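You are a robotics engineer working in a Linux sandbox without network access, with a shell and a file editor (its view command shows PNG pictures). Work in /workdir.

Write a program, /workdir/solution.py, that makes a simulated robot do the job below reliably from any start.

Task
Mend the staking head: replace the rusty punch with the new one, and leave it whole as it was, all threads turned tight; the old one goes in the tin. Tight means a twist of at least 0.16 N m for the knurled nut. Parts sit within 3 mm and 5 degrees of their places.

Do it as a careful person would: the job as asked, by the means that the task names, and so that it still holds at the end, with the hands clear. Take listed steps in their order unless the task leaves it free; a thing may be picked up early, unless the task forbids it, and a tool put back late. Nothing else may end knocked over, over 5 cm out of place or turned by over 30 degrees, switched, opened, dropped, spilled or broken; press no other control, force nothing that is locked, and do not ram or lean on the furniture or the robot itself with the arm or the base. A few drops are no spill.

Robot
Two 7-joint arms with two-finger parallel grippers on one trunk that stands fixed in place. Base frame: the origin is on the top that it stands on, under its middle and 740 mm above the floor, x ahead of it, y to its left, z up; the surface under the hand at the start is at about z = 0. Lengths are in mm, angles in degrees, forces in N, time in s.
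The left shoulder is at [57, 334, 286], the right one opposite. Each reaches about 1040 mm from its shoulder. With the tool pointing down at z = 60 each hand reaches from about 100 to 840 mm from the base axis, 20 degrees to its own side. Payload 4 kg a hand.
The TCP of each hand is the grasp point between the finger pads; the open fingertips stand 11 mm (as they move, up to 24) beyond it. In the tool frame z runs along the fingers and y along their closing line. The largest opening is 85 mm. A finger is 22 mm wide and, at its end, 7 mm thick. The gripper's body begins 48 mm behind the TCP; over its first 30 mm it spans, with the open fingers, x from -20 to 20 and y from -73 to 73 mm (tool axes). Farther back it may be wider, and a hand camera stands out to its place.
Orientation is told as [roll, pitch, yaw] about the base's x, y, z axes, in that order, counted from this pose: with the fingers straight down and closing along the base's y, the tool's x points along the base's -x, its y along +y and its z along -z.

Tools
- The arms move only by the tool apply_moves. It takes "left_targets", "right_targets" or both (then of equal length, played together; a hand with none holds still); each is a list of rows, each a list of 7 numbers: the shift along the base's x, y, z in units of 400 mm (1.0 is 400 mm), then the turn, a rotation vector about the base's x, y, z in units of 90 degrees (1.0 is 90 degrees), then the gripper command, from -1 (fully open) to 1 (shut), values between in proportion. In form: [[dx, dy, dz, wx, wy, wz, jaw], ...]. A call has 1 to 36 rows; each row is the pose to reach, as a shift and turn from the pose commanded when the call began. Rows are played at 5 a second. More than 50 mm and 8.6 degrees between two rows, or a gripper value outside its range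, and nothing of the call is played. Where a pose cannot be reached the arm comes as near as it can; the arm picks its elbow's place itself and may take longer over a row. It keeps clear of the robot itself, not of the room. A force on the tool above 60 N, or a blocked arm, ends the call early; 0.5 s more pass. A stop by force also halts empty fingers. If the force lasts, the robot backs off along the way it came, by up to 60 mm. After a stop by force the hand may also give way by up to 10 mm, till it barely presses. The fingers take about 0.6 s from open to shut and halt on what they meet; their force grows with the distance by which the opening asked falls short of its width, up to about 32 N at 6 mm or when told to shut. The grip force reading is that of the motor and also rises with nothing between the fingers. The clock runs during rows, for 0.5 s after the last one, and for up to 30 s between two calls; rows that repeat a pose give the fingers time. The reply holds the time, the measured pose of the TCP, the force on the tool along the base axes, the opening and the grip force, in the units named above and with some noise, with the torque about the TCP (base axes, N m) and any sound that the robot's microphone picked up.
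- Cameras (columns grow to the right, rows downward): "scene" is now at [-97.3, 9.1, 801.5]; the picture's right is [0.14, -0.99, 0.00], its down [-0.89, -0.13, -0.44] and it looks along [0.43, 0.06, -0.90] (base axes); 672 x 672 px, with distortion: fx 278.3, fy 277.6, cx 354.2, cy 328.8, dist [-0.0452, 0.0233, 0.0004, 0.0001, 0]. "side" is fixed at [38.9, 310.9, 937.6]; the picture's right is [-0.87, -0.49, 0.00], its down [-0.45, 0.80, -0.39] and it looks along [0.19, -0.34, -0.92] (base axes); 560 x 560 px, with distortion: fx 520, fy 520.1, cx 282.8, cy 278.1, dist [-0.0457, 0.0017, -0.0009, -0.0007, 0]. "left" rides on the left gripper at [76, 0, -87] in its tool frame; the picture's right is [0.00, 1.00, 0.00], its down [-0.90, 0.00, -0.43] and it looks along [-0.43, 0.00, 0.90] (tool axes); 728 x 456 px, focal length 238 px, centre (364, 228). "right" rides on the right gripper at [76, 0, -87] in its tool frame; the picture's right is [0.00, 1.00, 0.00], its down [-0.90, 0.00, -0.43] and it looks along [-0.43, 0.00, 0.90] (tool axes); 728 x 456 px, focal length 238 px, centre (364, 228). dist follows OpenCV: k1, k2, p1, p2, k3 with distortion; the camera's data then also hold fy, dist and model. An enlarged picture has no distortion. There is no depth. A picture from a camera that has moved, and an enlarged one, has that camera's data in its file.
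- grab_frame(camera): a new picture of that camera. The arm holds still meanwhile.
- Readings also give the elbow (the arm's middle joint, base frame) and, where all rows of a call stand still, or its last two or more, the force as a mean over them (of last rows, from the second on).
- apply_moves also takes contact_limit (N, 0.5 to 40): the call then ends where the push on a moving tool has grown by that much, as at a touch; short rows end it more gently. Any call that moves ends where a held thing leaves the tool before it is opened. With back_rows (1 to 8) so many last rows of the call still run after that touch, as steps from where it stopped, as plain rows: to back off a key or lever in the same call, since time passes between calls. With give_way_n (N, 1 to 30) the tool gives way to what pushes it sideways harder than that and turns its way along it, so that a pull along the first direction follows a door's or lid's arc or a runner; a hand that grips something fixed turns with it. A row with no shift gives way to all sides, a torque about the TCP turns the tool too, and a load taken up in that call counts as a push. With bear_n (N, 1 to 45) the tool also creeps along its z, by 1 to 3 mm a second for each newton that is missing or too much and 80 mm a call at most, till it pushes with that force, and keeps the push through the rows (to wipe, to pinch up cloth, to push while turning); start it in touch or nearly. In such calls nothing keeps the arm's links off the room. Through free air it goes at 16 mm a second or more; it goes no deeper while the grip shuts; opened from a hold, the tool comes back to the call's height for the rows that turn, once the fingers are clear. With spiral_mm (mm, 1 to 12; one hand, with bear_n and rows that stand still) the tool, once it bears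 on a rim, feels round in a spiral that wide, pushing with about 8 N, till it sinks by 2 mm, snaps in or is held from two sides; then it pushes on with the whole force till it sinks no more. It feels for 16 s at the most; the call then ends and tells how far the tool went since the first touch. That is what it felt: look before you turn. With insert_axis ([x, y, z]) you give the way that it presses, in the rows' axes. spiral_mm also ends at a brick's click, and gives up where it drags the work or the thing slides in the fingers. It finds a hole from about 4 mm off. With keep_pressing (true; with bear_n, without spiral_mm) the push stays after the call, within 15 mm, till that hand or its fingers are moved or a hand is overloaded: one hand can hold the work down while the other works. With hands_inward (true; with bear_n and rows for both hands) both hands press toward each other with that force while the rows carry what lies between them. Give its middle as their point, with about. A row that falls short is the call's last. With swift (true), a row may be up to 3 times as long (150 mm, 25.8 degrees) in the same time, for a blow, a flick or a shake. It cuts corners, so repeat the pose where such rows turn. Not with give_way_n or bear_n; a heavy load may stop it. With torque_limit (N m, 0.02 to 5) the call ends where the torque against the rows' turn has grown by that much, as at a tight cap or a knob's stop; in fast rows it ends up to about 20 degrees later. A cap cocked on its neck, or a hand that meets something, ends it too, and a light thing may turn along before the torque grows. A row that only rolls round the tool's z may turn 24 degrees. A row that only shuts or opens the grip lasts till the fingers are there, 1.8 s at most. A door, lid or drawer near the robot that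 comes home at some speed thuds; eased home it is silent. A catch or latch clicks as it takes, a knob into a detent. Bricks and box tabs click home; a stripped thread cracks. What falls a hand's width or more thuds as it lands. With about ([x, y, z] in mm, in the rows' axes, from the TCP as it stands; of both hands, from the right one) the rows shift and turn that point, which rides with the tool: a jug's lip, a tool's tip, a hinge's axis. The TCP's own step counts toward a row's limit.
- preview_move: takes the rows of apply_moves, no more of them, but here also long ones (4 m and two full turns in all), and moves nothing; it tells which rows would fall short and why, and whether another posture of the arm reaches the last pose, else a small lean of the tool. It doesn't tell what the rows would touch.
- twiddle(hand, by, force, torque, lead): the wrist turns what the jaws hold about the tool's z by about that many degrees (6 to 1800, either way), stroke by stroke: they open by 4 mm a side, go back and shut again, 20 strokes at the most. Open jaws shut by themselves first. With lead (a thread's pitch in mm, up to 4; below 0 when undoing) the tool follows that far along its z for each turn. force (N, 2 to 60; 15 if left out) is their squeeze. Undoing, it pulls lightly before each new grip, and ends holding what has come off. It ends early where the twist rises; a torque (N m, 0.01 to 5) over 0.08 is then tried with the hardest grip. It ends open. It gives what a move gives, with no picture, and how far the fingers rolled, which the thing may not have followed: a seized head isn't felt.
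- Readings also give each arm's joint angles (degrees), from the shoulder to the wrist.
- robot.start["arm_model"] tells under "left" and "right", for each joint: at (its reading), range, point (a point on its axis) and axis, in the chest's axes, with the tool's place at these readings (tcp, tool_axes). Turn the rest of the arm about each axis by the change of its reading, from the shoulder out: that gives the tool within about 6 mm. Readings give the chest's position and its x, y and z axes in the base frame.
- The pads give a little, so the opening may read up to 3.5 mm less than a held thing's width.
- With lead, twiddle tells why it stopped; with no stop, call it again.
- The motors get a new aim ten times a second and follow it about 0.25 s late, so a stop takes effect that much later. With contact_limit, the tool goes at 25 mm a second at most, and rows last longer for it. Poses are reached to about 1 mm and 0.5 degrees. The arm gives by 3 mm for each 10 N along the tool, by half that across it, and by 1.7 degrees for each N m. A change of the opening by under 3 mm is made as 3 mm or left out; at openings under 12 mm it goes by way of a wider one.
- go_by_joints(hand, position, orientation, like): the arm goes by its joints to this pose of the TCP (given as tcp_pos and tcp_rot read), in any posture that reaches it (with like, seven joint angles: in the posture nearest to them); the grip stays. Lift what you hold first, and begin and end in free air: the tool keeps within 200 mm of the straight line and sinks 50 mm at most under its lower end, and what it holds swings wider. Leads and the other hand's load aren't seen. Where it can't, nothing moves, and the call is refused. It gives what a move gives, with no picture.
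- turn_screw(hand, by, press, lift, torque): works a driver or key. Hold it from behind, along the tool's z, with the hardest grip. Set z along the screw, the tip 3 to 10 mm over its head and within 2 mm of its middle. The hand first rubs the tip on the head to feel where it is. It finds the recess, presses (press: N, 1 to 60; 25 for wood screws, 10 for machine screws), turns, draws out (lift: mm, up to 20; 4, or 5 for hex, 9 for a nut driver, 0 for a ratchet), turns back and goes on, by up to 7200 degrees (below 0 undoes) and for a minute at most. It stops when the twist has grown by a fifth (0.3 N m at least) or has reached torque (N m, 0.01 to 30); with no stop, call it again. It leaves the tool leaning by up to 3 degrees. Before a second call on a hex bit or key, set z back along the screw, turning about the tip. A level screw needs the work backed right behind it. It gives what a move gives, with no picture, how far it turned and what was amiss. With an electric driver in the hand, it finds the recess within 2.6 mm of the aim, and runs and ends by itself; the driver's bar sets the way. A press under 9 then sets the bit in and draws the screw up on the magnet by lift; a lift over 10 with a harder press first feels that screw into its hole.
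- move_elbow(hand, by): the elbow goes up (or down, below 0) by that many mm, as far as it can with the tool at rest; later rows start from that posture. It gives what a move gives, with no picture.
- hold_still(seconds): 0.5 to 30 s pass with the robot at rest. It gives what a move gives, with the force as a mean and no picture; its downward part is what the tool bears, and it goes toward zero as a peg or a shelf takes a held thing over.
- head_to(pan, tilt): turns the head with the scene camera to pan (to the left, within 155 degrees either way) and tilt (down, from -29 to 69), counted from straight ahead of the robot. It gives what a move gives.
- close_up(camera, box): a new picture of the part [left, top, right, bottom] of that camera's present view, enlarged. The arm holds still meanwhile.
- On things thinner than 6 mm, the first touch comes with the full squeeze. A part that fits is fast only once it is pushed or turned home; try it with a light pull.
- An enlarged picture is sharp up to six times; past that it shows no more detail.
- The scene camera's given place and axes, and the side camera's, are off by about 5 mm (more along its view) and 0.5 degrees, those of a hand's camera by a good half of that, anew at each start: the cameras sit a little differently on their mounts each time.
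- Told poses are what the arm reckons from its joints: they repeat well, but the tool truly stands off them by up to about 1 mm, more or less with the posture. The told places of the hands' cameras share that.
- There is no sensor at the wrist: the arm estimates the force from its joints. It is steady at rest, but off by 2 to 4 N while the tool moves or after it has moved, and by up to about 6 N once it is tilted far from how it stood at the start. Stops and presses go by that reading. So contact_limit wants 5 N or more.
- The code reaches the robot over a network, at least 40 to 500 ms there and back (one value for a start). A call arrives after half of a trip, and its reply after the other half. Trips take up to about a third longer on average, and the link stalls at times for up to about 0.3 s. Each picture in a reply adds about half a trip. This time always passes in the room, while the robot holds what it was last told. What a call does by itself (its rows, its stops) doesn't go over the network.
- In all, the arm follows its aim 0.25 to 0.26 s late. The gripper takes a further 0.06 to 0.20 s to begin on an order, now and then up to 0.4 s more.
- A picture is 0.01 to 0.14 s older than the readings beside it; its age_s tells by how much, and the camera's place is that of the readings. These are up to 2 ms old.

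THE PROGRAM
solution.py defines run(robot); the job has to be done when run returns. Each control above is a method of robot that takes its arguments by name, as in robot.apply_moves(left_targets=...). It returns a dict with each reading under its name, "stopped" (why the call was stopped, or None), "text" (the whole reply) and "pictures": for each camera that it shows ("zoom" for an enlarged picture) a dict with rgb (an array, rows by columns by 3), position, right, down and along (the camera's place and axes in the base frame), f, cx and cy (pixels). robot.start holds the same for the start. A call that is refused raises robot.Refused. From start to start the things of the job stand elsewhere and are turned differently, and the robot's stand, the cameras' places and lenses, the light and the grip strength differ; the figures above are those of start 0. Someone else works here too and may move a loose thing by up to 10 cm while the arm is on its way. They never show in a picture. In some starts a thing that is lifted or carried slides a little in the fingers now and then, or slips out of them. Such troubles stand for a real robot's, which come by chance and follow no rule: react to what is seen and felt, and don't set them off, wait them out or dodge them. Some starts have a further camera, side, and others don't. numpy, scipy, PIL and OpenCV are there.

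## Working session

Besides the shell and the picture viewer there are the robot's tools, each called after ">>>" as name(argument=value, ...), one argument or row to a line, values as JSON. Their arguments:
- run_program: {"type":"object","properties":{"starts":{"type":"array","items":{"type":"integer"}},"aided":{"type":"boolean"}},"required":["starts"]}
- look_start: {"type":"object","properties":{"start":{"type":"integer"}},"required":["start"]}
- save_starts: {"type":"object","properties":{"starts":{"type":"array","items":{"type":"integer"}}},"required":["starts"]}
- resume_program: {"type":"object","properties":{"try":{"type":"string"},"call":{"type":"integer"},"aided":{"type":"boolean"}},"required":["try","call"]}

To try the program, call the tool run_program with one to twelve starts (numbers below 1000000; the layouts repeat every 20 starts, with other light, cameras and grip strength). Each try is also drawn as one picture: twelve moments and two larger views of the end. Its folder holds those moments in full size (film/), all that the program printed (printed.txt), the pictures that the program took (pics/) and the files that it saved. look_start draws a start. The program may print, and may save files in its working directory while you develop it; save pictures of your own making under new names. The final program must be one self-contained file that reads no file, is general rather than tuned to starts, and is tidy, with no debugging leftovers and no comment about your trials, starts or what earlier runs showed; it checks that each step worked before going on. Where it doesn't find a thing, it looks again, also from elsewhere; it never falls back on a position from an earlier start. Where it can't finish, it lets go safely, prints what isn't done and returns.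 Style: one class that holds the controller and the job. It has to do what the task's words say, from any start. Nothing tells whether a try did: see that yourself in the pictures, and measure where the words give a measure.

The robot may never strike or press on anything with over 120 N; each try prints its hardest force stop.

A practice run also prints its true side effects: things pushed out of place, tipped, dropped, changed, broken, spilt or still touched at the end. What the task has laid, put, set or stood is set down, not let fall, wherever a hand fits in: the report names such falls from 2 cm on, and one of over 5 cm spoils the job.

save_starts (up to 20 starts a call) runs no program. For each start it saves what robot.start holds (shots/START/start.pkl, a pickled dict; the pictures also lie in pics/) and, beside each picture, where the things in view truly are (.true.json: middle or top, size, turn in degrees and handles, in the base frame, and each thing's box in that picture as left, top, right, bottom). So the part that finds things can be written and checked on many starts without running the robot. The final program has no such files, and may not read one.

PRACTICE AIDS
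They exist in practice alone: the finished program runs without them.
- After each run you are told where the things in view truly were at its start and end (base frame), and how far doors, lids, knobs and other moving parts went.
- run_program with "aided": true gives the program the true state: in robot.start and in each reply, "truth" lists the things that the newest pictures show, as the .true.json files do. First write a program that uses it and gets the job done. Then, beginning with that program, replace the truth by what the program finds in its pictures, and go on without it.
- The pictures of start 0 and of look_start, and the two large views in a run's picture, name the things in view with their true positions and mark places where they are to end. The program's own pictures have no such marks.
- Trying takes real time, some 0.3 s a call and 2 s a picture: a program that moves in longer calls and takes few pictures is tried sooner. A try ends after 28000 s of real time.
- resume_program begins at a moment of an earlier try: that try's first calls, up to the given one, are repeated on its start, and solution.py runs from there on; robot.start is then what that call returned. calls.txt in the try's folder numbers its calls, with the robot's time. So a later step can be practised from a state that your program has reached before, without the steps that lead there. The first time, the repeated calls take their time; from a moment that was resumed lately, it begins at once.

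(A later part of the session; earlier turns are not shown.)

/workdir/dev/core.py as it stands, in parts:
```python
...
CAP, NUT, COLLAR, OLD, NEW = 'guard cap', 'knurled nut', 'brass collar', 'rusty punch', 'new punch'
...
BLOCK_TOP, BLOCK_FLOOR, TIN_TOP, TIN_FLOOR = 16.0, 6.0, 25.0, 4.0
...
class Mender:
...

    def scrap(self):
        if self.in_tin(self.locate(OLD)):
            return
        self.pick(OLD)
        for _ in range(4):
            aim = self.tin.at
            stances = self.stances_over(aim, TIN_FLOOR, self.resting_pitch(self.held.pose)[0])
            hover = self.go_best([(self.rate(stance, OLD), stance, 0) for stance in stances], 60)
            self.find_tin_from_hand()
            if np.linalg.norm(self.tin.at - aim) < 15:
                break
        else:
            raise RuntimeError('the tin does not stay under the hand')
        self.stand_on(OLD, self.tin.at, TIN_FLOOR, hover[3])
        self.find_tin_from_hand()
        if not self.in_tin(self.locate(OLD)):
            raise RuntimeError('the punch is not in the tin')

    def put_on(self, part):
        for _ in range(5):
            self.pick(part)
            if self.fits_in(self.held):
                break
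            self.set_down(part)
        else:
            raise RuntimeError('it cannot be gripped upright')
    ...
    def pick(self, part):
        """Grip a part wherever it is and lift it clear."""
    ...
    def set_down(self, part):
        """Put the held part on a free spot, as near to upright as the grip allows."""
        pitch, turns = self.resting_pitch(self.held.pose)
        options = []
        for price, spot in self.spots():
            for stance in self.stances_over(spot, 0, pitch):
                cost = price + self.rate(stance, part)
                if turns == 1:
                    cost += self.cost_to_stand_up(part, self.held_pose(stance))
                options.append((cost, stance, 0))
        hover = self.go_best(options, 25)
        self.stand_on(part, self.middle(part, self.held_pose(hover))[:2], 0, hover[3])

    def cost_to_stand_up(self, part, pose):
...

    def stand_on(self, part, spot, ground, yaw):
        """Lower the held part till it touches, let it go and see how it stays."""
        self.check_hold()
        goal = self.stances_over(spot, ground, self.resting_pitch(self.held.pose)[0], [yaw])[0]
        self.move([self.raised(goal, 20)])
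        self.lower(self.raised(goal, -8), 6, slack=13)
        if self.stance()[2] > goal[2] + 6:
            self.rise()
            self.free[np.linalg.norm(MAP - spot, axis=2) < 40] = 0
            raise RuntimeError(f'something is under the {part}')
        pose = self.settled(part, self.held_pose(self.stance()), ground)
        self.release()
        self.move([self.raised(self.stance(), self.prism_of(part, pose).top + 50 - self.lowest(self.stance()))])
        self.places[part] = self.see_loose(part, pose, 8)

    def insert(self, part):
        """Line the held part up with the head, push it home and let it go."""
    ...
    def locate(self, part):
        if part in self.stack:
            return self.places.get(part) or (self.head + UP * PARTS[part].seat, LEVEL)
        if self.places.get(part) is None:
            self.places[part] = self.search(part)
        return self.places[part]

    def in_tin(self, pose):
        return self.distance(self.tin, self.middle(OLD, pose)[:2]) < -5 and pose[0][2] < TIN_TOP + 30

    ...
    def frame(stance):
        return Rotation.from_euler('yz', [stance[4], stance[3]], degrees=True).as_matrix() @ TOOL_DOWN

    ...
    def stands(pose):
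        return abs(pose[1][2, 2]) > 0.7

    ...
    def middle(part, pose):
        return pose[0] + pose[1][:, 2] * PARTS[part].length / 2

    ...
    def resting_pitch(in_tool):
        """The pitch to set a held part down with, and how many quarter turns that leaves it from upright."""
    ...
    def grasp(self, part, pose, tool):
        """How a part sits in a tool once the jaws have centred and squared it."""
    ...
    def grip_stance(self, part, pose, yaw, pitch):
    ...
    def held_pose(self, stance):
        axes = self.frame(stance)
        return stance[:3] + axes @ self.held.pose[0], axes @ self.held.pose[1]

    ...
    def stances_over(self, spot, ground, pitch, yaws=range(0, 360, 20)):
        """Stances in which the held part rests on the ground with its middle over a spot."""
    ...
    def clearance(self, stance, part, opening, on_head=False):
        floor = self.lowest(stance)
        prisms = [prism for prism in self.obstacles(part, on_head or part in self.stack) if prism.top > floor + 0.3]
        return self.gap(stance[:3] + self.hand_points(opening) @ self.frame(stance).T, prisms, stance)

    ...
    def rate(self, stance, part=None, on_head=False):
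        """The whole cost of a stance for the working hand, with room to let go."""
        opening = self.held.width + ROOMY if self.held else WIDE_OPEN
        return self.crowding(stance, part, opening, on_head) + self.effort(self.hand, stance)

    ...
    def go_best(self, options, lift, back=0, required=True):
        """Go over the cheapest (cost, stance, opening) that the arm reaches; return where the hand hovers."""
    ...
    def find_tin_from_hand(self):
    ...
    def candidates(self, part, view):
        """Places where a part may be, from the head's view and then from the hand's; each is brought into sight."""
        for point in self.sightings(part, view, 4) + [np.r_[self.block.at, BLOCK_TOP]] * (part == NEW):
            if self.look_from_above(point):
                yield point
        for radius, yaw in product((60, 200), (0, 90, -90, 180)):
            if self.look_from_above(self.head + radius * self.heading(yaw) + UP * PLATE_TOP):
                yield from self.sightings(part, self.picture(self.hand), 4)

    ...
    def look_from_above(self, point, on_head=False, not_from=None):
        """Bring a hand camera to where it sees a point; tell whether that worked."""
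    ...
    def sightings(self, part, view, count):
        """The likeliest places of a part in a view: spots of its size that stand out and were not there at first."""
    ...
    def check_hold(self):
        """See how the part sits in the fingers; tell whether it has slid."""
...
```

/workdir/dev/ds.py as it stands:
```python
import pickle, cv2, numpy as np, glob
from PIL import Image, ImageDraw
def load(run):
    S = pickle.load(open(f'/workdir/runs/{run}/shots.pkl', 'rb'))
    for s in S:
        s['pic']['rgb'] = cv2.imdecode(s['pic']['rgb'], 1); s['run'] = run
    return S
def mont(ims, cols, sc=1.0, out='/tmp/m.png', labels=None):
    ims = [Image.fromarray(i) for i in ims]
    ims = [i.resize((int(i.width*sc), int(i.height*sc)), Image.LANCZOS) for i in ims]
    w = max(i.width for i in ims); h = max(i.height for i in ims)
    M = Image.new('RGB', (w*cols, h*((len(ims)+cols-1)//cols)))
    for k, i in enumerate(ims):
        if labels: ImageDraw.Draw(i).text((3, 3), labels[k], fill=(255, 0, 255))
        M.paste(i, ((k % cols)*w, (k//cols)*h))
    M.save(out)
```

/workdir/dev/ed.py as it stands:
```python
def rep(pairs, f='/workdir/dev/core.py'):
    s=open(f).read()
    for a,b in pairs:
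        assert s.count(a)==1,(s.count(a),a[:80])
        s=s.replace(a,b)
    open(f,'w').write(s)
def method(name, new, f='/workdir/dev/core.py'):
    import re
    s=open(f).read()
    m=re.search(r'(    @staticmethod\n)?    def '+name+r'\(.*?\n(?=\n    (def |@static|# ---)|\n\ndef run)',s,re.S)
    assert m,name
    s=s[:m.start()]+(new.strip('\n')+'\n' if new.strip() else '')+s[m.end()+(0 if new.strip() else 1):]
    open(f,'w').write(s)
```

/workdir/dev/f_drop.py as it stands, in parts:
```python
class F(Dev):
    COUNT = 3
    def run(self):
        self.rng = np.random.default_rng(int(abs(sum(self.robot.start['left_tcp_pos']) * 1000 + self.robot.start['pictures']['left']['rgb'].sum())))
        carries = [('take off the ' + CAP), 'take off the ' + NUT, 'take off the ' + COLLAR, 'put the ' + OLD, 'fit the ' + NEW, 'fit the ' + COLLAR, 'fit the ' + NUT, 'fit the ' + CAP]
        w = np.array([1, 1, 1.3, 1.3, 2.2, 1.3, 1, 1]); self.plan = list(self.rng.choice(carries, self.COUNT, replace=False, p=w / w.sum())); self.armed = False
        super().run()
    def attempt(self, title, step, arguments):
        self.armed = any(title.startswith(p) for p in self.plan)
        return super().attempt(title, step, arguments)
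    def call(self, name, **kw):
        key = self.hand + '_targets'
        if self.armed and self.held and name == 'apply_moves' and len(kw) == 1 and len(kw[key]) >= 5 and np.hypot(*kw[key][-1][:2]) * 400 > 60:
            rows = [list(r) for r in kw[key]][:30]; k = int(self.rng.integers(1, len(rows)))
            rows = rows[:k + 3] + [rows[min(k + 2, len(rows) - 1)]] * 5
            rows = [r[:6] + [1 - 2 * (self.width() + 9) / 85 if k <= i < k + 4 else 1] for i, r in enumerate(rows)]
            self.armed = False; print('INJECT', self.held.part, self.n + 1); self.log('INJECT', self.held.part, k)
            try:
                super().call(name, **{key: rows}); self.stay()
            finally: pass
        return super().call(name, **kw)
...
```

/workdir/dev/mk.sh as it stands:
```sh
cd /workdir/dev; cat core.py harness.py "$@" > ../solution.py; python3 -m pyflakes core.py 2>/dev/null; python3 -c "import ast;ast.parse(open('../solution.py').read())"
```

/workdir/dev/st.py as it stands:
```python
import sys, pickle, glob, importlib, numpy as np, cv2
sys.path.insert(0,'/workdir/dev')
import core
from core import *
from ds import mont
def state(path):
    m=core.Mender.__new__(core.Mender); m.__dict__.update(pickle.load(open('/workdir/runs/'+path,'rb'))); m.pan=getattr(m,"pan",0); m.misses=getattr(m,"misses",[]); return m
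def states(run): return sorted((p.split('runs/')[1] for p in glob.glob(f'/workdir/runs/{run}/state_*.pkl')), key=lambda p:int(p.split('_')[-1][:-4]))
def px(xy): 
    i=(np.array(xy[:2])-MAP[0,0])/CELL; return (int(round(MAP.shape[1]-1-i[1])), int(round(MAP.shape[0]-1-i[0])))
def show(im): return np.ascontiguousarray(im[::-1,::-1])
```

View /workdir/runs/027_start60/film.png

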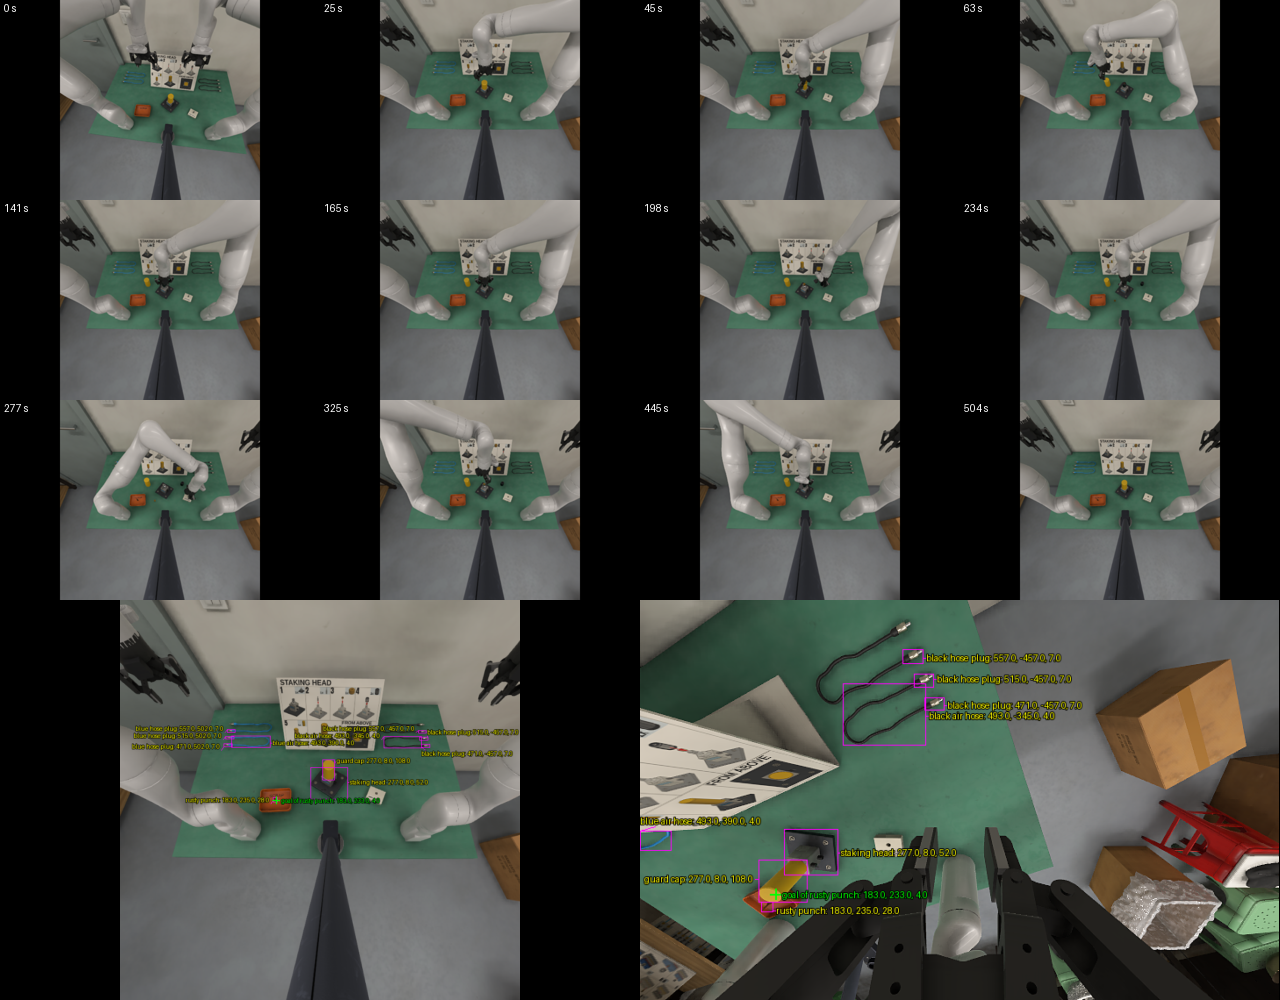

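```bash
cd /workdir; cat shots/0/pics/*scene*.true.json | head -60; ls runs/027_start60/film
```

```text
{"time_s": 0.0, "things": [{"name": "staking head", "centre": [277.0, 8.0, 52.0], "size": [120.0, 120.0, 104.0], "yaw": -124.0, "tilt": 0, "foot_top_z": [0.0, 104.0], "box": [344, 313, 397, 359]}, {"name": "new punch", "centre": [216.0, -196.0, 30.0], "size": [10.0, 10.0, 48.0], "yaw": -114.0, "tilt": 0, "foot_top_z": [6.0, 54.0], "box": [434, 354, 440, 361]}, {"name": "guard cap", "centre": [277.0, 8.0, 108.0], "size": [45.0, 45.0, 84.0], "yaw": -124.0, "tilt": 0, "foot_top_z": [66.0, 150.0], "box": [364, 304, 382, 331]}, {"name": "tin", "top": [183.0, 233.0, 4.0], "size": [114.0, 84.0], "yaw": -87.0}, {"name": "staking head leaflet", "centre": [540.0, 4.0, 133.0], "size": [420.0, 193.0, 265.0], "yaw": -91.0, "tilt": 0, "foot_top_z": [0.0, 265.0], "box": [316, 186, 464, 298]}, {"name": "blue air hose", "centre": [493.0, 390.0, 4.0], "corners": [[471.0, 484.0, 7.0], [479.0, 310.0, 3.0], [508.0, 308.0, 3.0], [515.0, 484.0, 7.0]], "top_z": 7.0, "box": [244, 256, 297, 274]}, {"name": "tin", "centre": [183.0, 233.0, 13.0], "size": [130.0, 100.0, 25.0], "yaw": -87.0, "tilt": 0, "foot_top_z": [0.0, 25.0], "box": [268, 332, 316, 368]}, {"name": "blue hose plug", "centre": [471.0, 502.0, 7.0], "size": [14.0, 14.0, 40.0], "yaw": 180.0, "tilt": 90, "foot_top_z": [0.0, 14.0], "box": [234, 263, 245, 268]}, {"name": "punch block", "centre": [209.0, -193.0, 8.0], "size": [70.0, 60.0, 16.0], "yaw": -114.0, "tilt": 0, "foot_top_z": [0.0, 16.0], "box": [418, 348, 450, 377]}, {"name": "blue hose plug", "centre": [515.0, 502.0, 7.0], "size": [14.0, 14.0, 40.0], "yaw": -180.0, "tilt": 90, "foot_top_z": [0.0, 14.0], "box": [239, 254, 249, 258]}, {"name": "blue hose plug", "centre": [557.0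, 502.0, 7.0], "size": [14.0, 14.0, 40.0], "yaw": -180.0, "tilt": 90, "foot_top_z": [-1.0, 15.0], "box": [242, 245, 253, 249]}]}00_0s.png
01_25s.png
02_45s.png
03_63s.png
04_141s.png
05_165s.png
06_198s.png
07_234s.png
08_277s.png
09_325s.png
10_445s.png
11_504s.png
```

```bash
cd /workdir/dev; cp core.py core_027.py; cat > /tmp/e.py <<'EOF'
import sys; sys.path.insert(0,'/workdir/dev')
from ed import *
method('scrap', '''
    def scrap(self):
        """Lay the old punch in the tin, as flat as the hand can lean there."""
        if self.in_tin(self.locate(OLD)):
            return
        self.pick(OLD)
        for _ in range(4):
            aim = self.tin.at
            self.go_best([(self.rate(stance, OLD), stance, 0) for stance in self.stances_over(aim, TIN_FLOOR, 0)], 90)
            self.find_tin_from_hand()
            if np.linalg.norm(self.tin.at - aim) < 15:
                break
        else:
            raise RuntimeError('the tin does not stay under the hand')
        options = []
        for pitch in (self.resting_pitch(self.held.pose)[0], 50, 60, -30):
            for stance in self.stances_over(self.tin.at, TIN_FLOOR, pitch):
                pose = self.held_pose(stance)
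                options.append((self.rate(stance, OLD) + 100 * abs(pose[1][2, 2]) + 300 * self.stands(pose), stance, 0))
        self.put_down(self.tin.at, TIN_FLOOR, *self.go_best(options, 35)[3:])
        self.look_from_above(np.r_[self.tin.at, TIN_TOP])
        self.find_tin_from_hand()
        if not self.in_tin(self.locate(OLD)):
            raise RuntimeError('the punch is not in the tin')
''')
rep([("        self.stand_on(part, self.middle(part, self.held_pose(hover))[:2], 0, hover[3])\n",
"        self.put_down(self.middle(part, self.held_pose(hover))[:2], 0, hover[3])\n"),
('''    def stand_on(self, part, spot, ground, yaw):
        """Lower the held part till it touches, let it go and see how it stays."""
        self.check_hold()
        goal = self.stances_over(spot, ground, self.resting_pitch(self.held.pose)[0], [yaw])[0]
''','''    def put_down(self, spot, ground, yaw, pitch=None):
        """Lower the held part till it touches, let it go and see how it stays."""
        part = self.held.part
        self.check_hold()
        goal = self.stances_over(spot, ground, self.resting_pitch(self.held.pose)[0] if pitch is None else pitch, [yaw])[0]
'''),
("""        for point in self.sightings(part, view, 4) + [np.r_[self.block.at, BLOCK_TOP]] * (part == NEW):
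""","""        homes = {NEW: [np.r_[self.block.at, BLOCK_TOP]], OLD: [np.r_[self.tin.at, TIN_FLOOR]]}
        for point in self.sightings(part, view, 4) + homes.get(part, []):
""")])
EOF
python3 /tmp/e.py; cat > t13.py <<'EOF'
from st import *
for run in sys.argv[1:]:
    L=open(f'/workdir/runs/{run}/dev.log').read().split('\n')
    n=[l.split()[0] for l in L if '===== put the' in l][0]
    m=state(f'{run}/state_{n}.pkl'); pose=m.locate(OLD)
    out=[]
    for hand in ('left','right'):
        m.hand=hand
        g=m.grip_stance(OLD,pose,0,0); m.held=m.grasp(OLD,pose,(g[:3],m.frame(g)))
        o=[]
        for pitch in (0,50,60,-30):
            for s in m.stances_over(m.tin.at,TIN_FLOOR,pitch):
                p=m.held_pose(s); o.append((m.rate(s,OLD)+100*abs(p[1][2,2])+300*m.stands(p),s[3],s[4],m.clearance(s,OLD,29)))
        o.sort(); out.append((hand[0],np.round(o[:3]).astype(int).tolist()))
    print(run,m.tin.at.round(),out)
EOF
timeout 500 python3 t13.py $(cd ../runs; ls -d 027*)
```

```text
027_start60 [186. 237.] [('l', [[156, 20, 50, 8], [179, 280, 50, 5], [191, 40, 50, 3]]), ('r', [[150, 200, 50, 8], [158, 280, 50, 5], [180, 260, 50, 3]])]
027_start61 [237. 245.] [('l', [[164, 260, 50, 5], [175, 80, 50, 5], [190, 60, 50, 3]]), ('r', [[154, 260, 50, 5], [183, 240, 50, 3], [183, 280, 50, 3]])]
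027_start62 [ 107. -108.] [('l', [[152, 0, 50, 8], [154, 340, 50, 8], [186, 40, 50, 3]]), ('r', [[151, 340, 50, 8], [153, 0, 50, 8], [192, 20, 50, 3]])]
027_start63 [ 136. -181.] [('l', [[151, 180, 50, 8], [155, 20, 50, 6], [157, 0, 50, 8]]), ('r', [[154, 0, 50, 8], [157, 340, 50, 6], [170, 20, 50, 6]])]
027_start65 [  21. -172.] [('l', [[149, 20, 50, 8], [153, 40, 50, 6], [155, 0, 50, 7]]), ('r', [[152, 20, 50, 8], [157, 180, 50, 7], [159, 200, 50, 8]])]
027_start67 [240. 232.] [('l', [[159, 20, 50, 8], [165, 280, 50, 6], [176, 40, 50, 5]]), ('r', [[148, 200, 50, 8], [154, 280, 50, 6], [181, 260, 50, 3]])]
027_start70 [189. 143.] [('l', [[153, 20, 50, 8], [187, 280, 50, 7], [189, 40, 50, 3]]), ('r', [[150, 180, 50, 8], [152, 280, 50, 7], [190, 160, 50, 3]])]
027_start71 [  71. -138.] [('l', [[151, 180, 50, 8], [152, 0, 50, 8], [158, 340, 50, 8]]), ('r', [[151, 180, 50, 8], [152, 0, 50, 8], [168, 340, 50, 8]])]
027_start72 [194. 244.] [('l', [[154, 260, 50, 8], [191, 40, 50, 3], [193, 20, 50, 3]]), ('r', [[143, 260, 50, 8], [182, 280, 50, 3], [184, 300, 50, 3]])]
027_start73 [239. 147.] [('l', [[156, 260, 50, 8], [188, 60, 50, 3], [190, 40, 50, 3]]), ('r', [[149, 180, 50, 8], [151, 160, 50, 8], [159, 260, 50, 8]])]
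027_start74 [180. 297.] [('l', [[177, 280, 50, 5], [178, 20, 50, 7], [191, 60, 50, 3]]), ('r', [[167, 280, 50, 5], [177, 260, 50, 3], [184, 300, 50, 3]])]
027_start75 [ 129. -190.] [('l', [[151, 180, 50, 8], [152, 20, 50, 7], [159, 0, 50, 8]]), ('r', [[154, 0, 50, 8], [167, 20, 50, 7], [167, 340, 50, 5]])]
```

```bash
cd /workdir; sed -i 's/COUNT = 3/COUNT = 2/' dev/f_drop.py; sh dev/mk.sh f_drop.py
```

```text
(no output)
```

>>> run_program(
  starts=[64,66,68,69,76,77,78,79,80,82,85,91],
  aided=true,
)

```text
start 64: the program ran to its end; ended at 925 s after 462 calls; force stops 0; side effects: none; picture: runs/028_start64/film.png
truly, at the start (base frame, mm): staking head middle [136.0, -117.0, 52.0], turned -121.0 degrees; new punch middle [200.0, -270.0, 30.0], turned -97.0 degrees; guard cap middle [136.0, -117.0, 108.0], turned -121.0 degrees; tin top [192.0, 125.0, 4.0], turned -99.0 degrees; staking head leaflet middle [518.0, -107.0, 133.0], turned -95.0 degrees; black air hose middle [493.0, -445.0, 4.0]; black hose plug middle [471.0, -557.0, 7.0], turned 0.0 degrees; black hose plug middle [515.0, -557.0, 7.0], turned 0.0 degrees; black hose plug middle [557.0, -557.0, 7.0], turned 0.0 degrees; punch block middle [192.0, -269.0, 8.0], turned -97.0 degrees
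truly, at the end (base frame, mm): staking head middle [136.0, -117.0, 52.0], turned -121.0 degrees; new punch middle [136.0, -117.0, 118.0], turned 115.0 degrees; brass collar middle [136.0, -117.0, 124.0], turned -126.0 degrees; knurled nut middle [136.0, -117.0, 115.0], turned 66.0 degrees; guard cap middle [136.0, -117.0, 108.0], turned -126.0 degrees; rusty punch middle [193.0, 120.0, 9.0], turned -10.0 degrees; tin top [192.0, 125.0, 4.0], turned -99.0 degrees; blue hose plug middle [471.0, 402.0, 7.0], turned 180.0 degrees; black air hose middle [493.0, -445.0, 4.0]; black hose plug middle [471.0, -557.0, 7.0], turned 0.0 degrees; blue hose plug middle [515.0, 402.0, 7.0], turned -180.0 degrees; black hose plug middle [515.0, -557.0, 7.0], turned 0.0 degrees; blue hose plug middle [557.0, 402.0, 7.0], turned -180.0 degrees; black hose plug middle [557.0, -557.0, 7.0], turned 0.0 degrees; blue air hose middle [493.0, 291.0, 4.0]
slid rusty punch 122
search rusty punch 131
INJECT new punch 162
Trying to fit the new punch: the new punch left the fingers.
search new punch 167
search new punch 205
Trying to fit the new punch: the fingers closed to 0.0 mm, not on the new punch.
search new punch 258
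INJECT knurled nut 373
Trying to fit the knurled nut: the knurled nut left the fingers.
search knurled nut 378
The staking head is mended.

start 66: the program ran to its end; ended at 682 s after 284 calls; force stops 0; side effects: none; picture: runs/028_start66/film.png
truly, at the start (base frame, mm): staking head middle [267.0, -14.0, 52.0], turned -96.0 degrees; new punch middle [204.0, -170.0, 30.0], turned -72.0 degrees; guard cap middle [267.0, -14.0, 108.0], turned -96.0 degrees; tin top [204.0, 229.0, 4.0], turned -97.0 degrees; staking head leaflet middle [545.0, 48.0, 133.0], turned -99.0 degrees; blue air hose middle [493.0, 391.0, 4.0]; blue hose plug middle [471.0, 502.0, 7.0], turned 180.0 degrees; blue hose plug middle [515.0, 502.0, 7.0], turned -180.0 degrees; black air hose middle [493.0, -345.0, 4.0]; blue hose plug middle [557.0, 502.0, 7.0], turned -180.0 degrees; tin middle [204.0, 229.0, 13.0], turned -97.0 degrees; punch block middle [196.0, -172.0, 8.0], turned -72.0 degrees
truly, at the end (base frame, mm): staking head middle [267.0, -14.0, 52.0], turned -96.0 degrees; new punch middle [268.0, -14.0, 118.0], turned -51.0 degrees; guard cap middle [267.0, -14.0, 108.0], turned -83.0 degrees; rusty punch middle [208.0, 231.0, 9.0], turned -10.0 degrees; tin top [204.0, 229.0, 4.0], turned -97.0 degrees; black hose plug middle [471.0, -457.0, 7.0], turned 0.0 degrees; blue hose plug middle [471.0, 502.0, 7.0], turned 180.0 degrees; black hose plug middle [515.0, -457.0, 7.0], turned 0.0 degrees; blue hose plug middle [515.0, 502.0, 7.0], turned -180.0 degrees; blue air hose middle [493.0, 391.0, 4.0]; black air hose middle [493.0, -345.0, 4.0]; black hose plug middle [557.0, -457.0, 7.0], turned 0.0 degrees; blue hose plug middle [557.0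, 502.0, 7.0], turned -180.0 degrees
INJECT rusty punch 108
Trying to put the rusty punch in the tin: the rusty punch left the fingers.
search rusty punch 113
INJECT knurled nut 218
Trying to fit the knurled nut: the knurled nut left the fingers.
search knurled nut 224
slid knurled nut 245
The staking head is mended.

start 68: the program ran to its end; ended at 700 s after 409 calls; force stops 0; side effects: none; picture: runs/028_start68/film.png
truly, at the start (base frame, mm): staking head middle [271.0, -3.0, 52.0], turned -128.0 degrees; new punch middle [172.0, -180.0, 30.0], turned -108.0 degrees; guard cap middle [271.0, -3.0, 108.0], turned -128.0 degrees; tin top [166.0, 189.0, 4.0], turned -80.0 degrees; staking head leaflet middle [489.0, -8.0, 133.0], turned -94.0 degrees; black air hose middle [443.0, -395.0, 4.0]; tin middle [166.0, 189.0, 13.0], turned -80.0 degrees; blue air hose middle [443.0, 340.0, 4.0]; punch block middle [164.0, -178.0, 8.0], turned -108.0 degrees
truly, at the end (base frame, mm): staking head middle [271.0, -3.0, 52.0], turned -128.0 degrees; new punch middle [22.0, -51.0, 5.0], turned 120.0 degrees; brass collar middle [299.0, 231.0, 6.0], turned 68.0 degrees; knurled nut middle [310.0, -150.0, 18.0], turned -38.0 degrees; guard cap middle [319.0, 140.0, 42.0], turned -27.0 degrees; rusty punch middle [169.0, 186.0, 9.0], turned -169.0 degrees; tin top [166.0, 189.0, 4.0], turned -80.0 degrees; blue hose plug middle [421.0, 452.0, 7.0], turned 180.0 degrees; black hose plug middle [421.0, -507.0, 7.0], turned 0.0 degrees; blue hose plug middle [465.0, 452.0, 7.0], turned -180.0 degrees; black hose plug middle [465.0, -507.0, 7.0], turned 0.0 degrees; black air hose middle [443.0, -395.0, 4.0]; blue hose plug middle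 [507.0, 452.0, 7.0], turned -180.0 degrees; black hose plug middle [507.0, -507.0, 7.0], turned 0.0 degrees; blue air hose middle [443.0, 340.0, 4.0]
INJECT brass collar 92
Trying to take off the brass collar: the brass collar left the fingers.
search brass collar 97
INJECT new punch 179
Trying to fit the new punch: the new punch left the fingers.
search new punch 184
Trying to fit the new punch: the left arm stopped short (out of reach).
make room new punch 222
Trying to fit the new punch: neither hand gets to the new punch.
search new punch 223
make room new punch 268
Trying to fit the new punch: neither hand gets to the new punch.
search new punch 269
search new punch 309
search new punch 359
Trying to fit the new punch: the left arm stopped short (out of reach).
Not done: fit the new punch; fit the brass collar; fit the knurled nut; fit the guard cap; take the hands away

start 69: the program ran to its end; ended at 761 s after 515 calls; force stops 0; side effects: none; picture: runs/028_start69/film.png
truly, at the start (base frame, mm): staking head middle [158.0, -65.0, 52.0], turned -83.0 degrees; new punch middle [115.0, -219.0, 30.0], turned -90.0 degrees; guard cap middle [158.0, -65.0, 108.0], turned -83.0 degrees; tin top [96.0, 170.0, 4.0], turned -63.0 degrees; staking head leaflet middle [426.0, -33.0, 133.0], turned -82.0 degrees; black air hose middle [393.0, -395.0, 4.0]; black hose plug middle [371.0, -507.0, 7.0], turned 0.0 degrees; black hose plug middle [415.0, -507.0, 7.0], turned 0.0 degrees; black hose plug middle [457.0, -507.0, 7.0], turned 0.0 degrees; punch block middle [107.0, -219.0, 8.0], turned -90.0 degrees
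truly, at the end (base frame, mm): staking head middle [158.0, -65.0, 52.0], turned -84.0 degrees; new punch middle [170.0, -149.0, 5.0], turned 174.0 degrees; brass collar middle [271.0, -170.0, 6.0], turned 2.0 degrees; knurled nut middle [230.0, 219.0, 18.0], turned -68.0 degrees; guard cap middle [231.0, 79.0, 42.0], turned 25.0 degrees; rusty punch middle [97.0, 173.0, 9.0], turned -50.0 degrees; tin top [96.0, 170.0, 4.0], turned -63.0 degrees; blue hose plug middle [371.0, 452.0, 7.0], turned 180.0 degrees; black hose plug middle [371.0, -507.0, 7.0], turned 0.0 degrees; blue hose plug middle [415.0, 452.0, 7.0], turned -180.0 degrees; black hose plug middle [415.0, -507.0, 7.0], turned 0.0 degrees; blue hose plug middle [457.0, 452.0, 7.0], turned -180.0 degrees; black hose plug middle [457.0, -507.0, 7.0], turned 0.0 degrees; black air hose middle [393.0, -395.0, 4.0]; blue air hose middle [393.0, 340.0, 4.0]
INJECT rusty punch 108
Trying to put the rusty punch in the tin: the rusty punch left the fingers.
search rusty punch 113
slid rusty punch 145
Trying to fit the new punch: no clear way leads there.
Setting down: no clear way leads there.
search new punch 300
INJECT new punch 343
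Trying to fit the new punch: the new punch left the fingers.
search new punch 350
Trying to fit the new punch: the fingers do not get round the new punch.
Trying to fit the new punch: the fingers do not get round the new punch.
Trying to fit the new punch: the fingers do not get round the new punch.
Not done: fit the new punch; fit the brass collar; fit the knurled nut; fit the guard cap; take the hands away

start 76: the program ran to its end; ended at 767 s after 381 calls; force stops 0; side effects: none; picture: runs/028_start76/film.png
truly, at the start (base frame, mm): staking head middle [141.0, 111.0, 52.0], turned -51.0 degrees; new punch middle [206.0, -41.0, 30.0], turned -83.0 degrees; guard cap middle [141.0, 111.0, 108.0], turned -51.0 degrees; tin top [188.0, 322.0, 4.0], turned -94.0 degrees; staking head leaflet middle [513.0, 129.0, 133.0], turned -87.0 degrees; blue hose plug middle [471.0, 602.0, 7.0], turned 180.0 degrees; blue hose plug middle [515.0, 602.0, 7.0], turned -180.0 degrees; blue hose plug middle [557.0, 602.0, 7.0], turned -180.0 degrees; blue air hose middle [493.0, 490.0, 4.0]; punch block middle [198.0, -42.0, 8.0], turned -83.0 degrees; black air hose middle [493.0, -245.0, 4.0]; tin middle [188.0, 322.0, 13.0], turned -94.0 degrees
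truly, at the end (base frame, mm): staking head middle [141.0, 111.0, 52.0], turned -51.0 degrees; new punch middle [141.0, 111.0, 118.0], turned -166.0 degrees; guard cap middle [141.0, 111.0, 108.0], turned -35.0 degrees; rusty punch middle [197.0, 317.0, 9.0], turned 175.0 degrees; tin top [188.0, 322.0, 4.0], turned -94.0 degrees; blue air hose middle [493.0, 490.0, 4.0]; black hose plug middle [471.0, -357.0, 7.0], turned 0.0 degrees; blue hose plug middle [471.0, 602.0, 7.0], turned 180.0 degrees; black hose plug middle [515.0, -357.0, 7.0], turned 0.0 degrees; blue hose plug middle [515.0, 602.0, 7.0], turned -180.0 degrees; black hose plug middle [557.0, -357.0, 7.0], turned 0.0 degrees; blue hose plug middle [557.0, 602.0, 7.0], turned -180.0 degrees; tin middle [188.0, 322.0, 13.0], turned -94.0 degrees
slid brass collar 90
INJECT new punch 132
Trying to fit the new punch: the new punch left the fingers.
search new punch 138
INJECT brass collar 247
Trying to fit the brass collar: the brass collar left the fingers.
search brass collar 253
search brass collar 270
search brass collar 290
The staking head is mended.

start 77: the program ran to its end; ended at 690 s after 309 calls; force stops 0; side effects: none; picture: runs/028_start77/film.png
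truly, at the start (base frame, mm): staking head middle [291.0, 19.0, 52.0], turned -163.0 degrees; new punch middle [178.0, -147.0, 30.0], turned -101.0 degrees; guard cap middle [291.0, 19.0, 108.0], turned -163.0 degrees; tin top [220.0, 290.0, 4.0], turned -84.0 degrees; staking head leaflet middle [545.0, 69.0, 133.0], turned -101.0 degrees; tin middle [220.0, 290.0, 13.0], turned -84.0 degrees; blue air hose middle [493.0, 441.0, 4.0]; punch block middle [170.0, -145.0, 8.0], turned -101.0 degrees; black air hose middle [493.0, -295.0, 4.0]
truly, at the end (base frame, mm): staking head middle [291.0, 19.0, 52.0], turned -164.0 degrees; new punch middle [291.0, 19.0, 118.0], turned -57.0 degrees; guard cap middle [291.0, 19.0, 108.0], turned -159.0 degrees; rusty punch middle [224.0, 287.0, 9.0], turned -169.0 degrees; tin top [220.0, 290.0, 4.0], turned -84.0 degrees; black hose plug middle [471.0, -407.0, 7.0], turned 0.0 degrees; blue hose plug middle [471.0, 552.0, 7.0], turned 180.0 degrees; blue air hose middle [493.0, 441.0, 4.0]; black hose plug middle [515.0, -407.0, 7.0], turned 0.0 degrees; blue hose plug middle [515.0, 552.0, 7.0], turned -180.0 degrees; black hose plug middle [557.0, -407.0, 7.0], turned 0.0 degrees; blue hose plug middle [557.0, 552.0, 7.0], turned -180.0 degrees; black air hose middle [493.0, -295.0, 4.0]; tin middle [220.0, 290.0, 13.0], turned -84.0 degrees
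INJECT brass collar 91
Trying to take off the brass collar: the brass collar left the fingers.
search brass collar 96
INJECT new punch 175
Trying to fit the new punch: the new punch left the fingers.
search new punch 180
The staking head is mended.

start 78: the program ran to its end; ended at 734 s after 344 calls; force stops 0; side effects: none; picture: runs/028_start78/film.png
truly, at the start (base frame, mm): staking head middle [287.0, -96.0, 52.0], turned -56.0 degrees; new punch middle [178.0, -251.0, 30.0], turned -112.0 degrees; guard cap middle [287.0, -96.0, 108.0], turned -56.0 degrees; tin top [200.0, 142.0, 4.0], turned -102.0 degrees; black air hose middle [493.0, -445.0, 4.0]; staking head leaflet middle [524.0, -84.0, 133.0], turned -95.0 degrees; black hose plug middle [515.0, -557.0, 7.0], turned 0.0 degrees; black hose plug middle [471.0, -557.0, 7.0], turned 0.0 degrees; black hose plug middle [557.0, -557.0, 7.0], turned 0.0 degrees; blue air hose middle [493.0, 291.0, 4.0]; tin middle [200.0, 142.0, 13.0], turned -102.0 degrees
truly, at the end (base frame, mm): staking head middle [287.0, -96.0, 52.0], turned -56.0 degrees; new punch middle [287.0, -96.0, 118.0], turned -83.0 degrees; guard cap middle [287.0, -96.0, 108.0], turned -55.0 degrees; rusty punch middle [194.0, 144.0, 9.0], turned -89.0 degrees; tin top [200.0, 142.0, 4.0], turned -102.0 degrees; blue hose plug middle [471.0, 402.0, 7.0], turned 180.0 degrees; black hose plug middle [471.0, -557.0, 7.0], turned 0.0 degrees; black air hose middle [493.0, -445.0, 4.0]; blue hose plug middle [515.0, 402.0, 7.0], turned -180.0 degrees; black hose plug middle [515.0, -557.0, 7.0], turned 0.0 degrees; blue hose plug middle [557.0, 402.0, 7.0], turned -180.0 degrees; black hose plug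 middle [557.0, -557.0, 7.0], turned 0.0 degrees; blue air hose middle [493.0, 291.0, 4.0]
INJECT knurled nut 71
Trying to take off the knurled nut: the knurled nut left the fingers.
search knurled nut 77
slid knurled nut 103
INJECT new punch 173
Trying to fit the new punch: the new punch left the fingers.
search new punch 178
slid knurled nut 278
The staking head is mended.

start 79: the program ran to its end; ended at 773 s after 329 calls; force stops 0; side effects: none; picture: runs/028_start79/film.png
truly, at the start (base frame, mm): staking head middle [182.0, -22.0, 52.0], turned -114.0 degrees; new punch middle [194.0, -230.0, 30.0], turned -110.0 degrees; guard cap middle [182.0, -22.0, 108.0], turned -114.0 degrees; tin top [184.0, 142.0, 4.0], turned -91.0 degrees; staking head leaflet middle [537.0, -118.0, 133.0], turned -106.0 degrees; blue air hose middle [493.0, 290.0, 4.0]; tin middle [184.0, 142.0, 13.0], turned -91.0 degrees; punch block middle [187.0, -227.0, 8.0], turned -110.0 degrees; black air hose middle [493.0, -445.0, 4.0]; blue hose plug middle [471.0, 402.0, 7.0], turned 180.0 degrees; blue hose plug middle [515.0, 402.0, 7.0], turned -180.0 degrees; blue hose plug middle [557.0, 402.0, 7.0], turned -180.0 degrees
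truly, at the end (base frame, mm): staking head middle [182.0, -22.0, 52.0], turned -115.0 degrees; new punch middle [182.0, -22.0, 118.0], turned -110.0 degrees; guard cap middle [182.0, -22.0, 108.0], turned -154.0 degrees; rusty punch middle [179.0, 142.0, 9.0], turned 90.0 degrees; tin top [184.0, 142.0, 4.0], turned -91.0 degrees; blue hose plug middle [471.0, 402.0, 7.0], turned 180.0 degrees; black hose plug middle [471.0, -557.0, 7.0], turned 0.0 degrees; black air hose middle [493.0, -445.0, 4.0]; blue hose plug middle [515.0, 402.0, 7.0], turned -180.0 degrees; black hose plug middle [515.0, -557.0, 7.0], turned 0.0 degrees; blue hose plug middle [557.0, 402.0, 7.0], turned -180.0 degrees; black hose plug middle [557.0, -557.0, 7.0], turned 0.0 degrees; blue air hose middle [493.0, 290.0, 4.0]
INJECT new punch 147
Trying to fit the new punch: the new punch left the fingers.
search new punch 152
slid new punch 188
INJECT brass collar 236
Trying to fit the brass collar: the brass collar left the fingers.
search brass collar 242
The staking head is mended.

start 80: the program ran to its end; ended at 748 s after 364 calls; force stops 0; side effects: none; picture: runs/028_start80/film.png
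truly, at the start (base frame, mm): staking head middle [277.0, 8.0, 52.0], turned -124.0 degrees; new punch middle [216.0, -196.0, 30.0], turned -114.0 degrees; guard cap middle [277.0, 8.0, 108.0], turned -124.0 degrees; tin top [183.0, 233.0, 4.0], turned -87.0 degrees; staking head leaflet middle [540.0, 4.0, 133.0], turned -91.0 degrees; black air hose middle [493.0, -345.0, 4.0]; punch block middle [209.0, -193.0, 8.0], turned -114.0 degrees; blue air hose middle [493.0, 391.0, 4.0]; tin middle [183.0, 233.0, 13.0], turned -87.0 degrees; black hose plug middle [471.0, -457.0, 7.0], turned 0.0 degrees; black hose plug middle [515.0, -457.0, 7.0], turned 0.0 degrees
truly, at the end (base frame, mm): staking head middle [277.0, 8.0, 52.0], turned -124.0 degrees; new punch middle [277.0, 8.0, 118.0], turned -112.0 degrees; guard cap middle [277.0, 8.0, 108.0], turned -88.0 degrees; rusty punch middle [183.0, 224.0, 9.0], turned 114.0 degrees; tin top [183.0, 233.0, 4.0], turned -87.0 degrees; black hose plug middle [471.0, -457.0, 7.0], turned 0.0 degrees; blue hose plug middle [471.0, 502.0, 7.0], turned 180.0 degrees; black hose plug middle [515.0, -457.0, 7.0], turned 0.0 degrees; blue hose plug middle [515.0, 502.0, 7.0], turned -180.0 degrees; blue air hose middle [493.0, 391.0, 4.0]; black air hose middle [493.0, -345.0, 4.0]; black hose plug middle [557.0, -457.0, 7.0], turned 0.0 degrees; blue hose plug middle [557.0, 502.0, 7.0], turned -180.0 degrees
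search rusty punch 123
INJECT new punch 165
Trying to fit the new punch: the new punch left the fingers.
search new punch 171
INJECT brass collar 235
Trying to fit the brass collar: the brass collar left the fingers.
search brass collar 240
The staking head is mended.

start 82: the program ran to its end; ended at 770 s after 356 calls; force stops 0; side effects: none; picture: runs/028_start82/film.png
truly, at the start (base frame, mm): staking head middle [213.0, 82.0, 52.0], turned 7.0 degrees; new punch middle [84.0, 229.0, 30.0], turned 78.0 degrees; guard cap middle [213.0, 82.0, 108.0], turned 7.0 degrees; tin top [104.0, -111.0, 4.0], turned 81.0 degrees
truly, at the end (base frame, mm): staking head middle [213.0, 82.0, 52.0], turned 7.0 degrees; new punch middle [214.0, 82.0, 118.0], turned -122.0 degrees; brass collar middle [214.0, 82.0, 124.0], turned 136.0 degrees; knurled nut middle [213.0, 82.0, 115.0], turned -17.0 degrees; guard cap middle [213.0, 82.0, 108.0], turned -3.0 degrees; rusty punch middle [111.0, -109.0, 9.0], turned -88.0 degrees; tin top [104.0, -111.0, 4.0], turned 81.0 degrees
INJECT brass collar 88
Trying to take off the brass collar: the brass collar left the fingers.
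search brass collar 94
INJECT new punch 180
Trying to fit the new punch: the new punch left the fingers.
search new punch 186
The staking head is mended.

start 85: the program ran to its end; ended at 701 s after 296 calls; force stops 0; side effects: none; picture: runs/028_start85/film.png
truly, at the start (base frame, mm): staking head middle [173.0, 0.0, 52.0], turned 67.0 degrees; new punch middle [74.0, 192.0, 30.0], turned 101.0 degrees; guard cap middle [173.0, 0.0, 108.0], turned 67.0 degrees; tin top [19.0, -173.0, 4.0], turned 109.0 degrees
truly, at the end (base frame, mm): staking head middle [172.0, 0.0, 52.0], turned 66.0 degrees; new punch middle [173.0, 0.0, 118.0], turned -134.0 degrees; brass collar middle [173.0, 0.0, 124.0], turned -128.0 degrees; knurled nut middle [172.0, 0.0, 115.0], turned 71.0 degrees; guard cap middle [172.0, 0.0, 108.0], turned -130.0 degrees; rusty punch middle [20.0, -172.0, 9.0], turned -69.0 degrees; tin top [19.0, -173.0, 4.0], turned 109.0 degrees
INJECT guard cap 37
Trying to take off the guard cap: the guard cap left the fingers.
search guard cap 42
INJECT rusty punch 151
Trying to put the rusty punch in the tin: the rusty punch left the fingers.
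search rusty punch 156
The staking head is mended.

start 91: the program ran to its end; ended at 843 s after 487 calls; force stops 0; side effects: none; picture: runs/028_start91/film.png
truly, at the start (base frame, mm): staking head middle [181.0, 89.0, 52.0], turned 20.0 degrees; new punch middle [109.0, 234.0, 30.0], turned 92.0 degrees; guard cap middle [181.0, 89.0, 108.0], turned 20.0 degrees; tin top [68.0, -139.0, 4.0], turned 87.0 degrees; tin middle [68.0, -139.0, 13.0], turned 87.0 degrees
truly, at the end (base frame, mm): staking head middle [181.0, 89.0, 52.0], turned 20.0 degrees; new punch middle [109.0, 234.0, 30.0], turned 92.0 degrees; brass collar middle [181.0, 89.0, 124.0], turned 20.0 degrees; knurled nut middle [181.0, 89.0, 115.0], turned 20.0 degrees; guard cap middle [188.0, 20.0, 47.0], turned 8.0 degrees; rusty punch middle [181.0, 89.0, 118.0], turned 20.0 degrees; tin top [68.0, -139.0, 4.0], turned 87.0 degrees
INJECT guard cap 33
Trying to take off the guard cap: the guard cap left the fingers.
search guard cap 38
search guard cap 72
search guard cap 114
Trying to take off the guard cap: the guard cap is not found.
search guard cap 211
Trying to take off the guard cap: the guard cap is not found.
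search guard cap 303
Trying to take off the guard cap: the guard cap is not found.
search guard cap 396
Trying to take off the guard cap: the guard cap is not found.
Not done: take off the guard cap; take off the knurled nut; take off the brass collar; put the rusty punch in the tin; fit the new punch; fit the brass collar; fit the knurled nut; fit the guard cap; take the hands away
```

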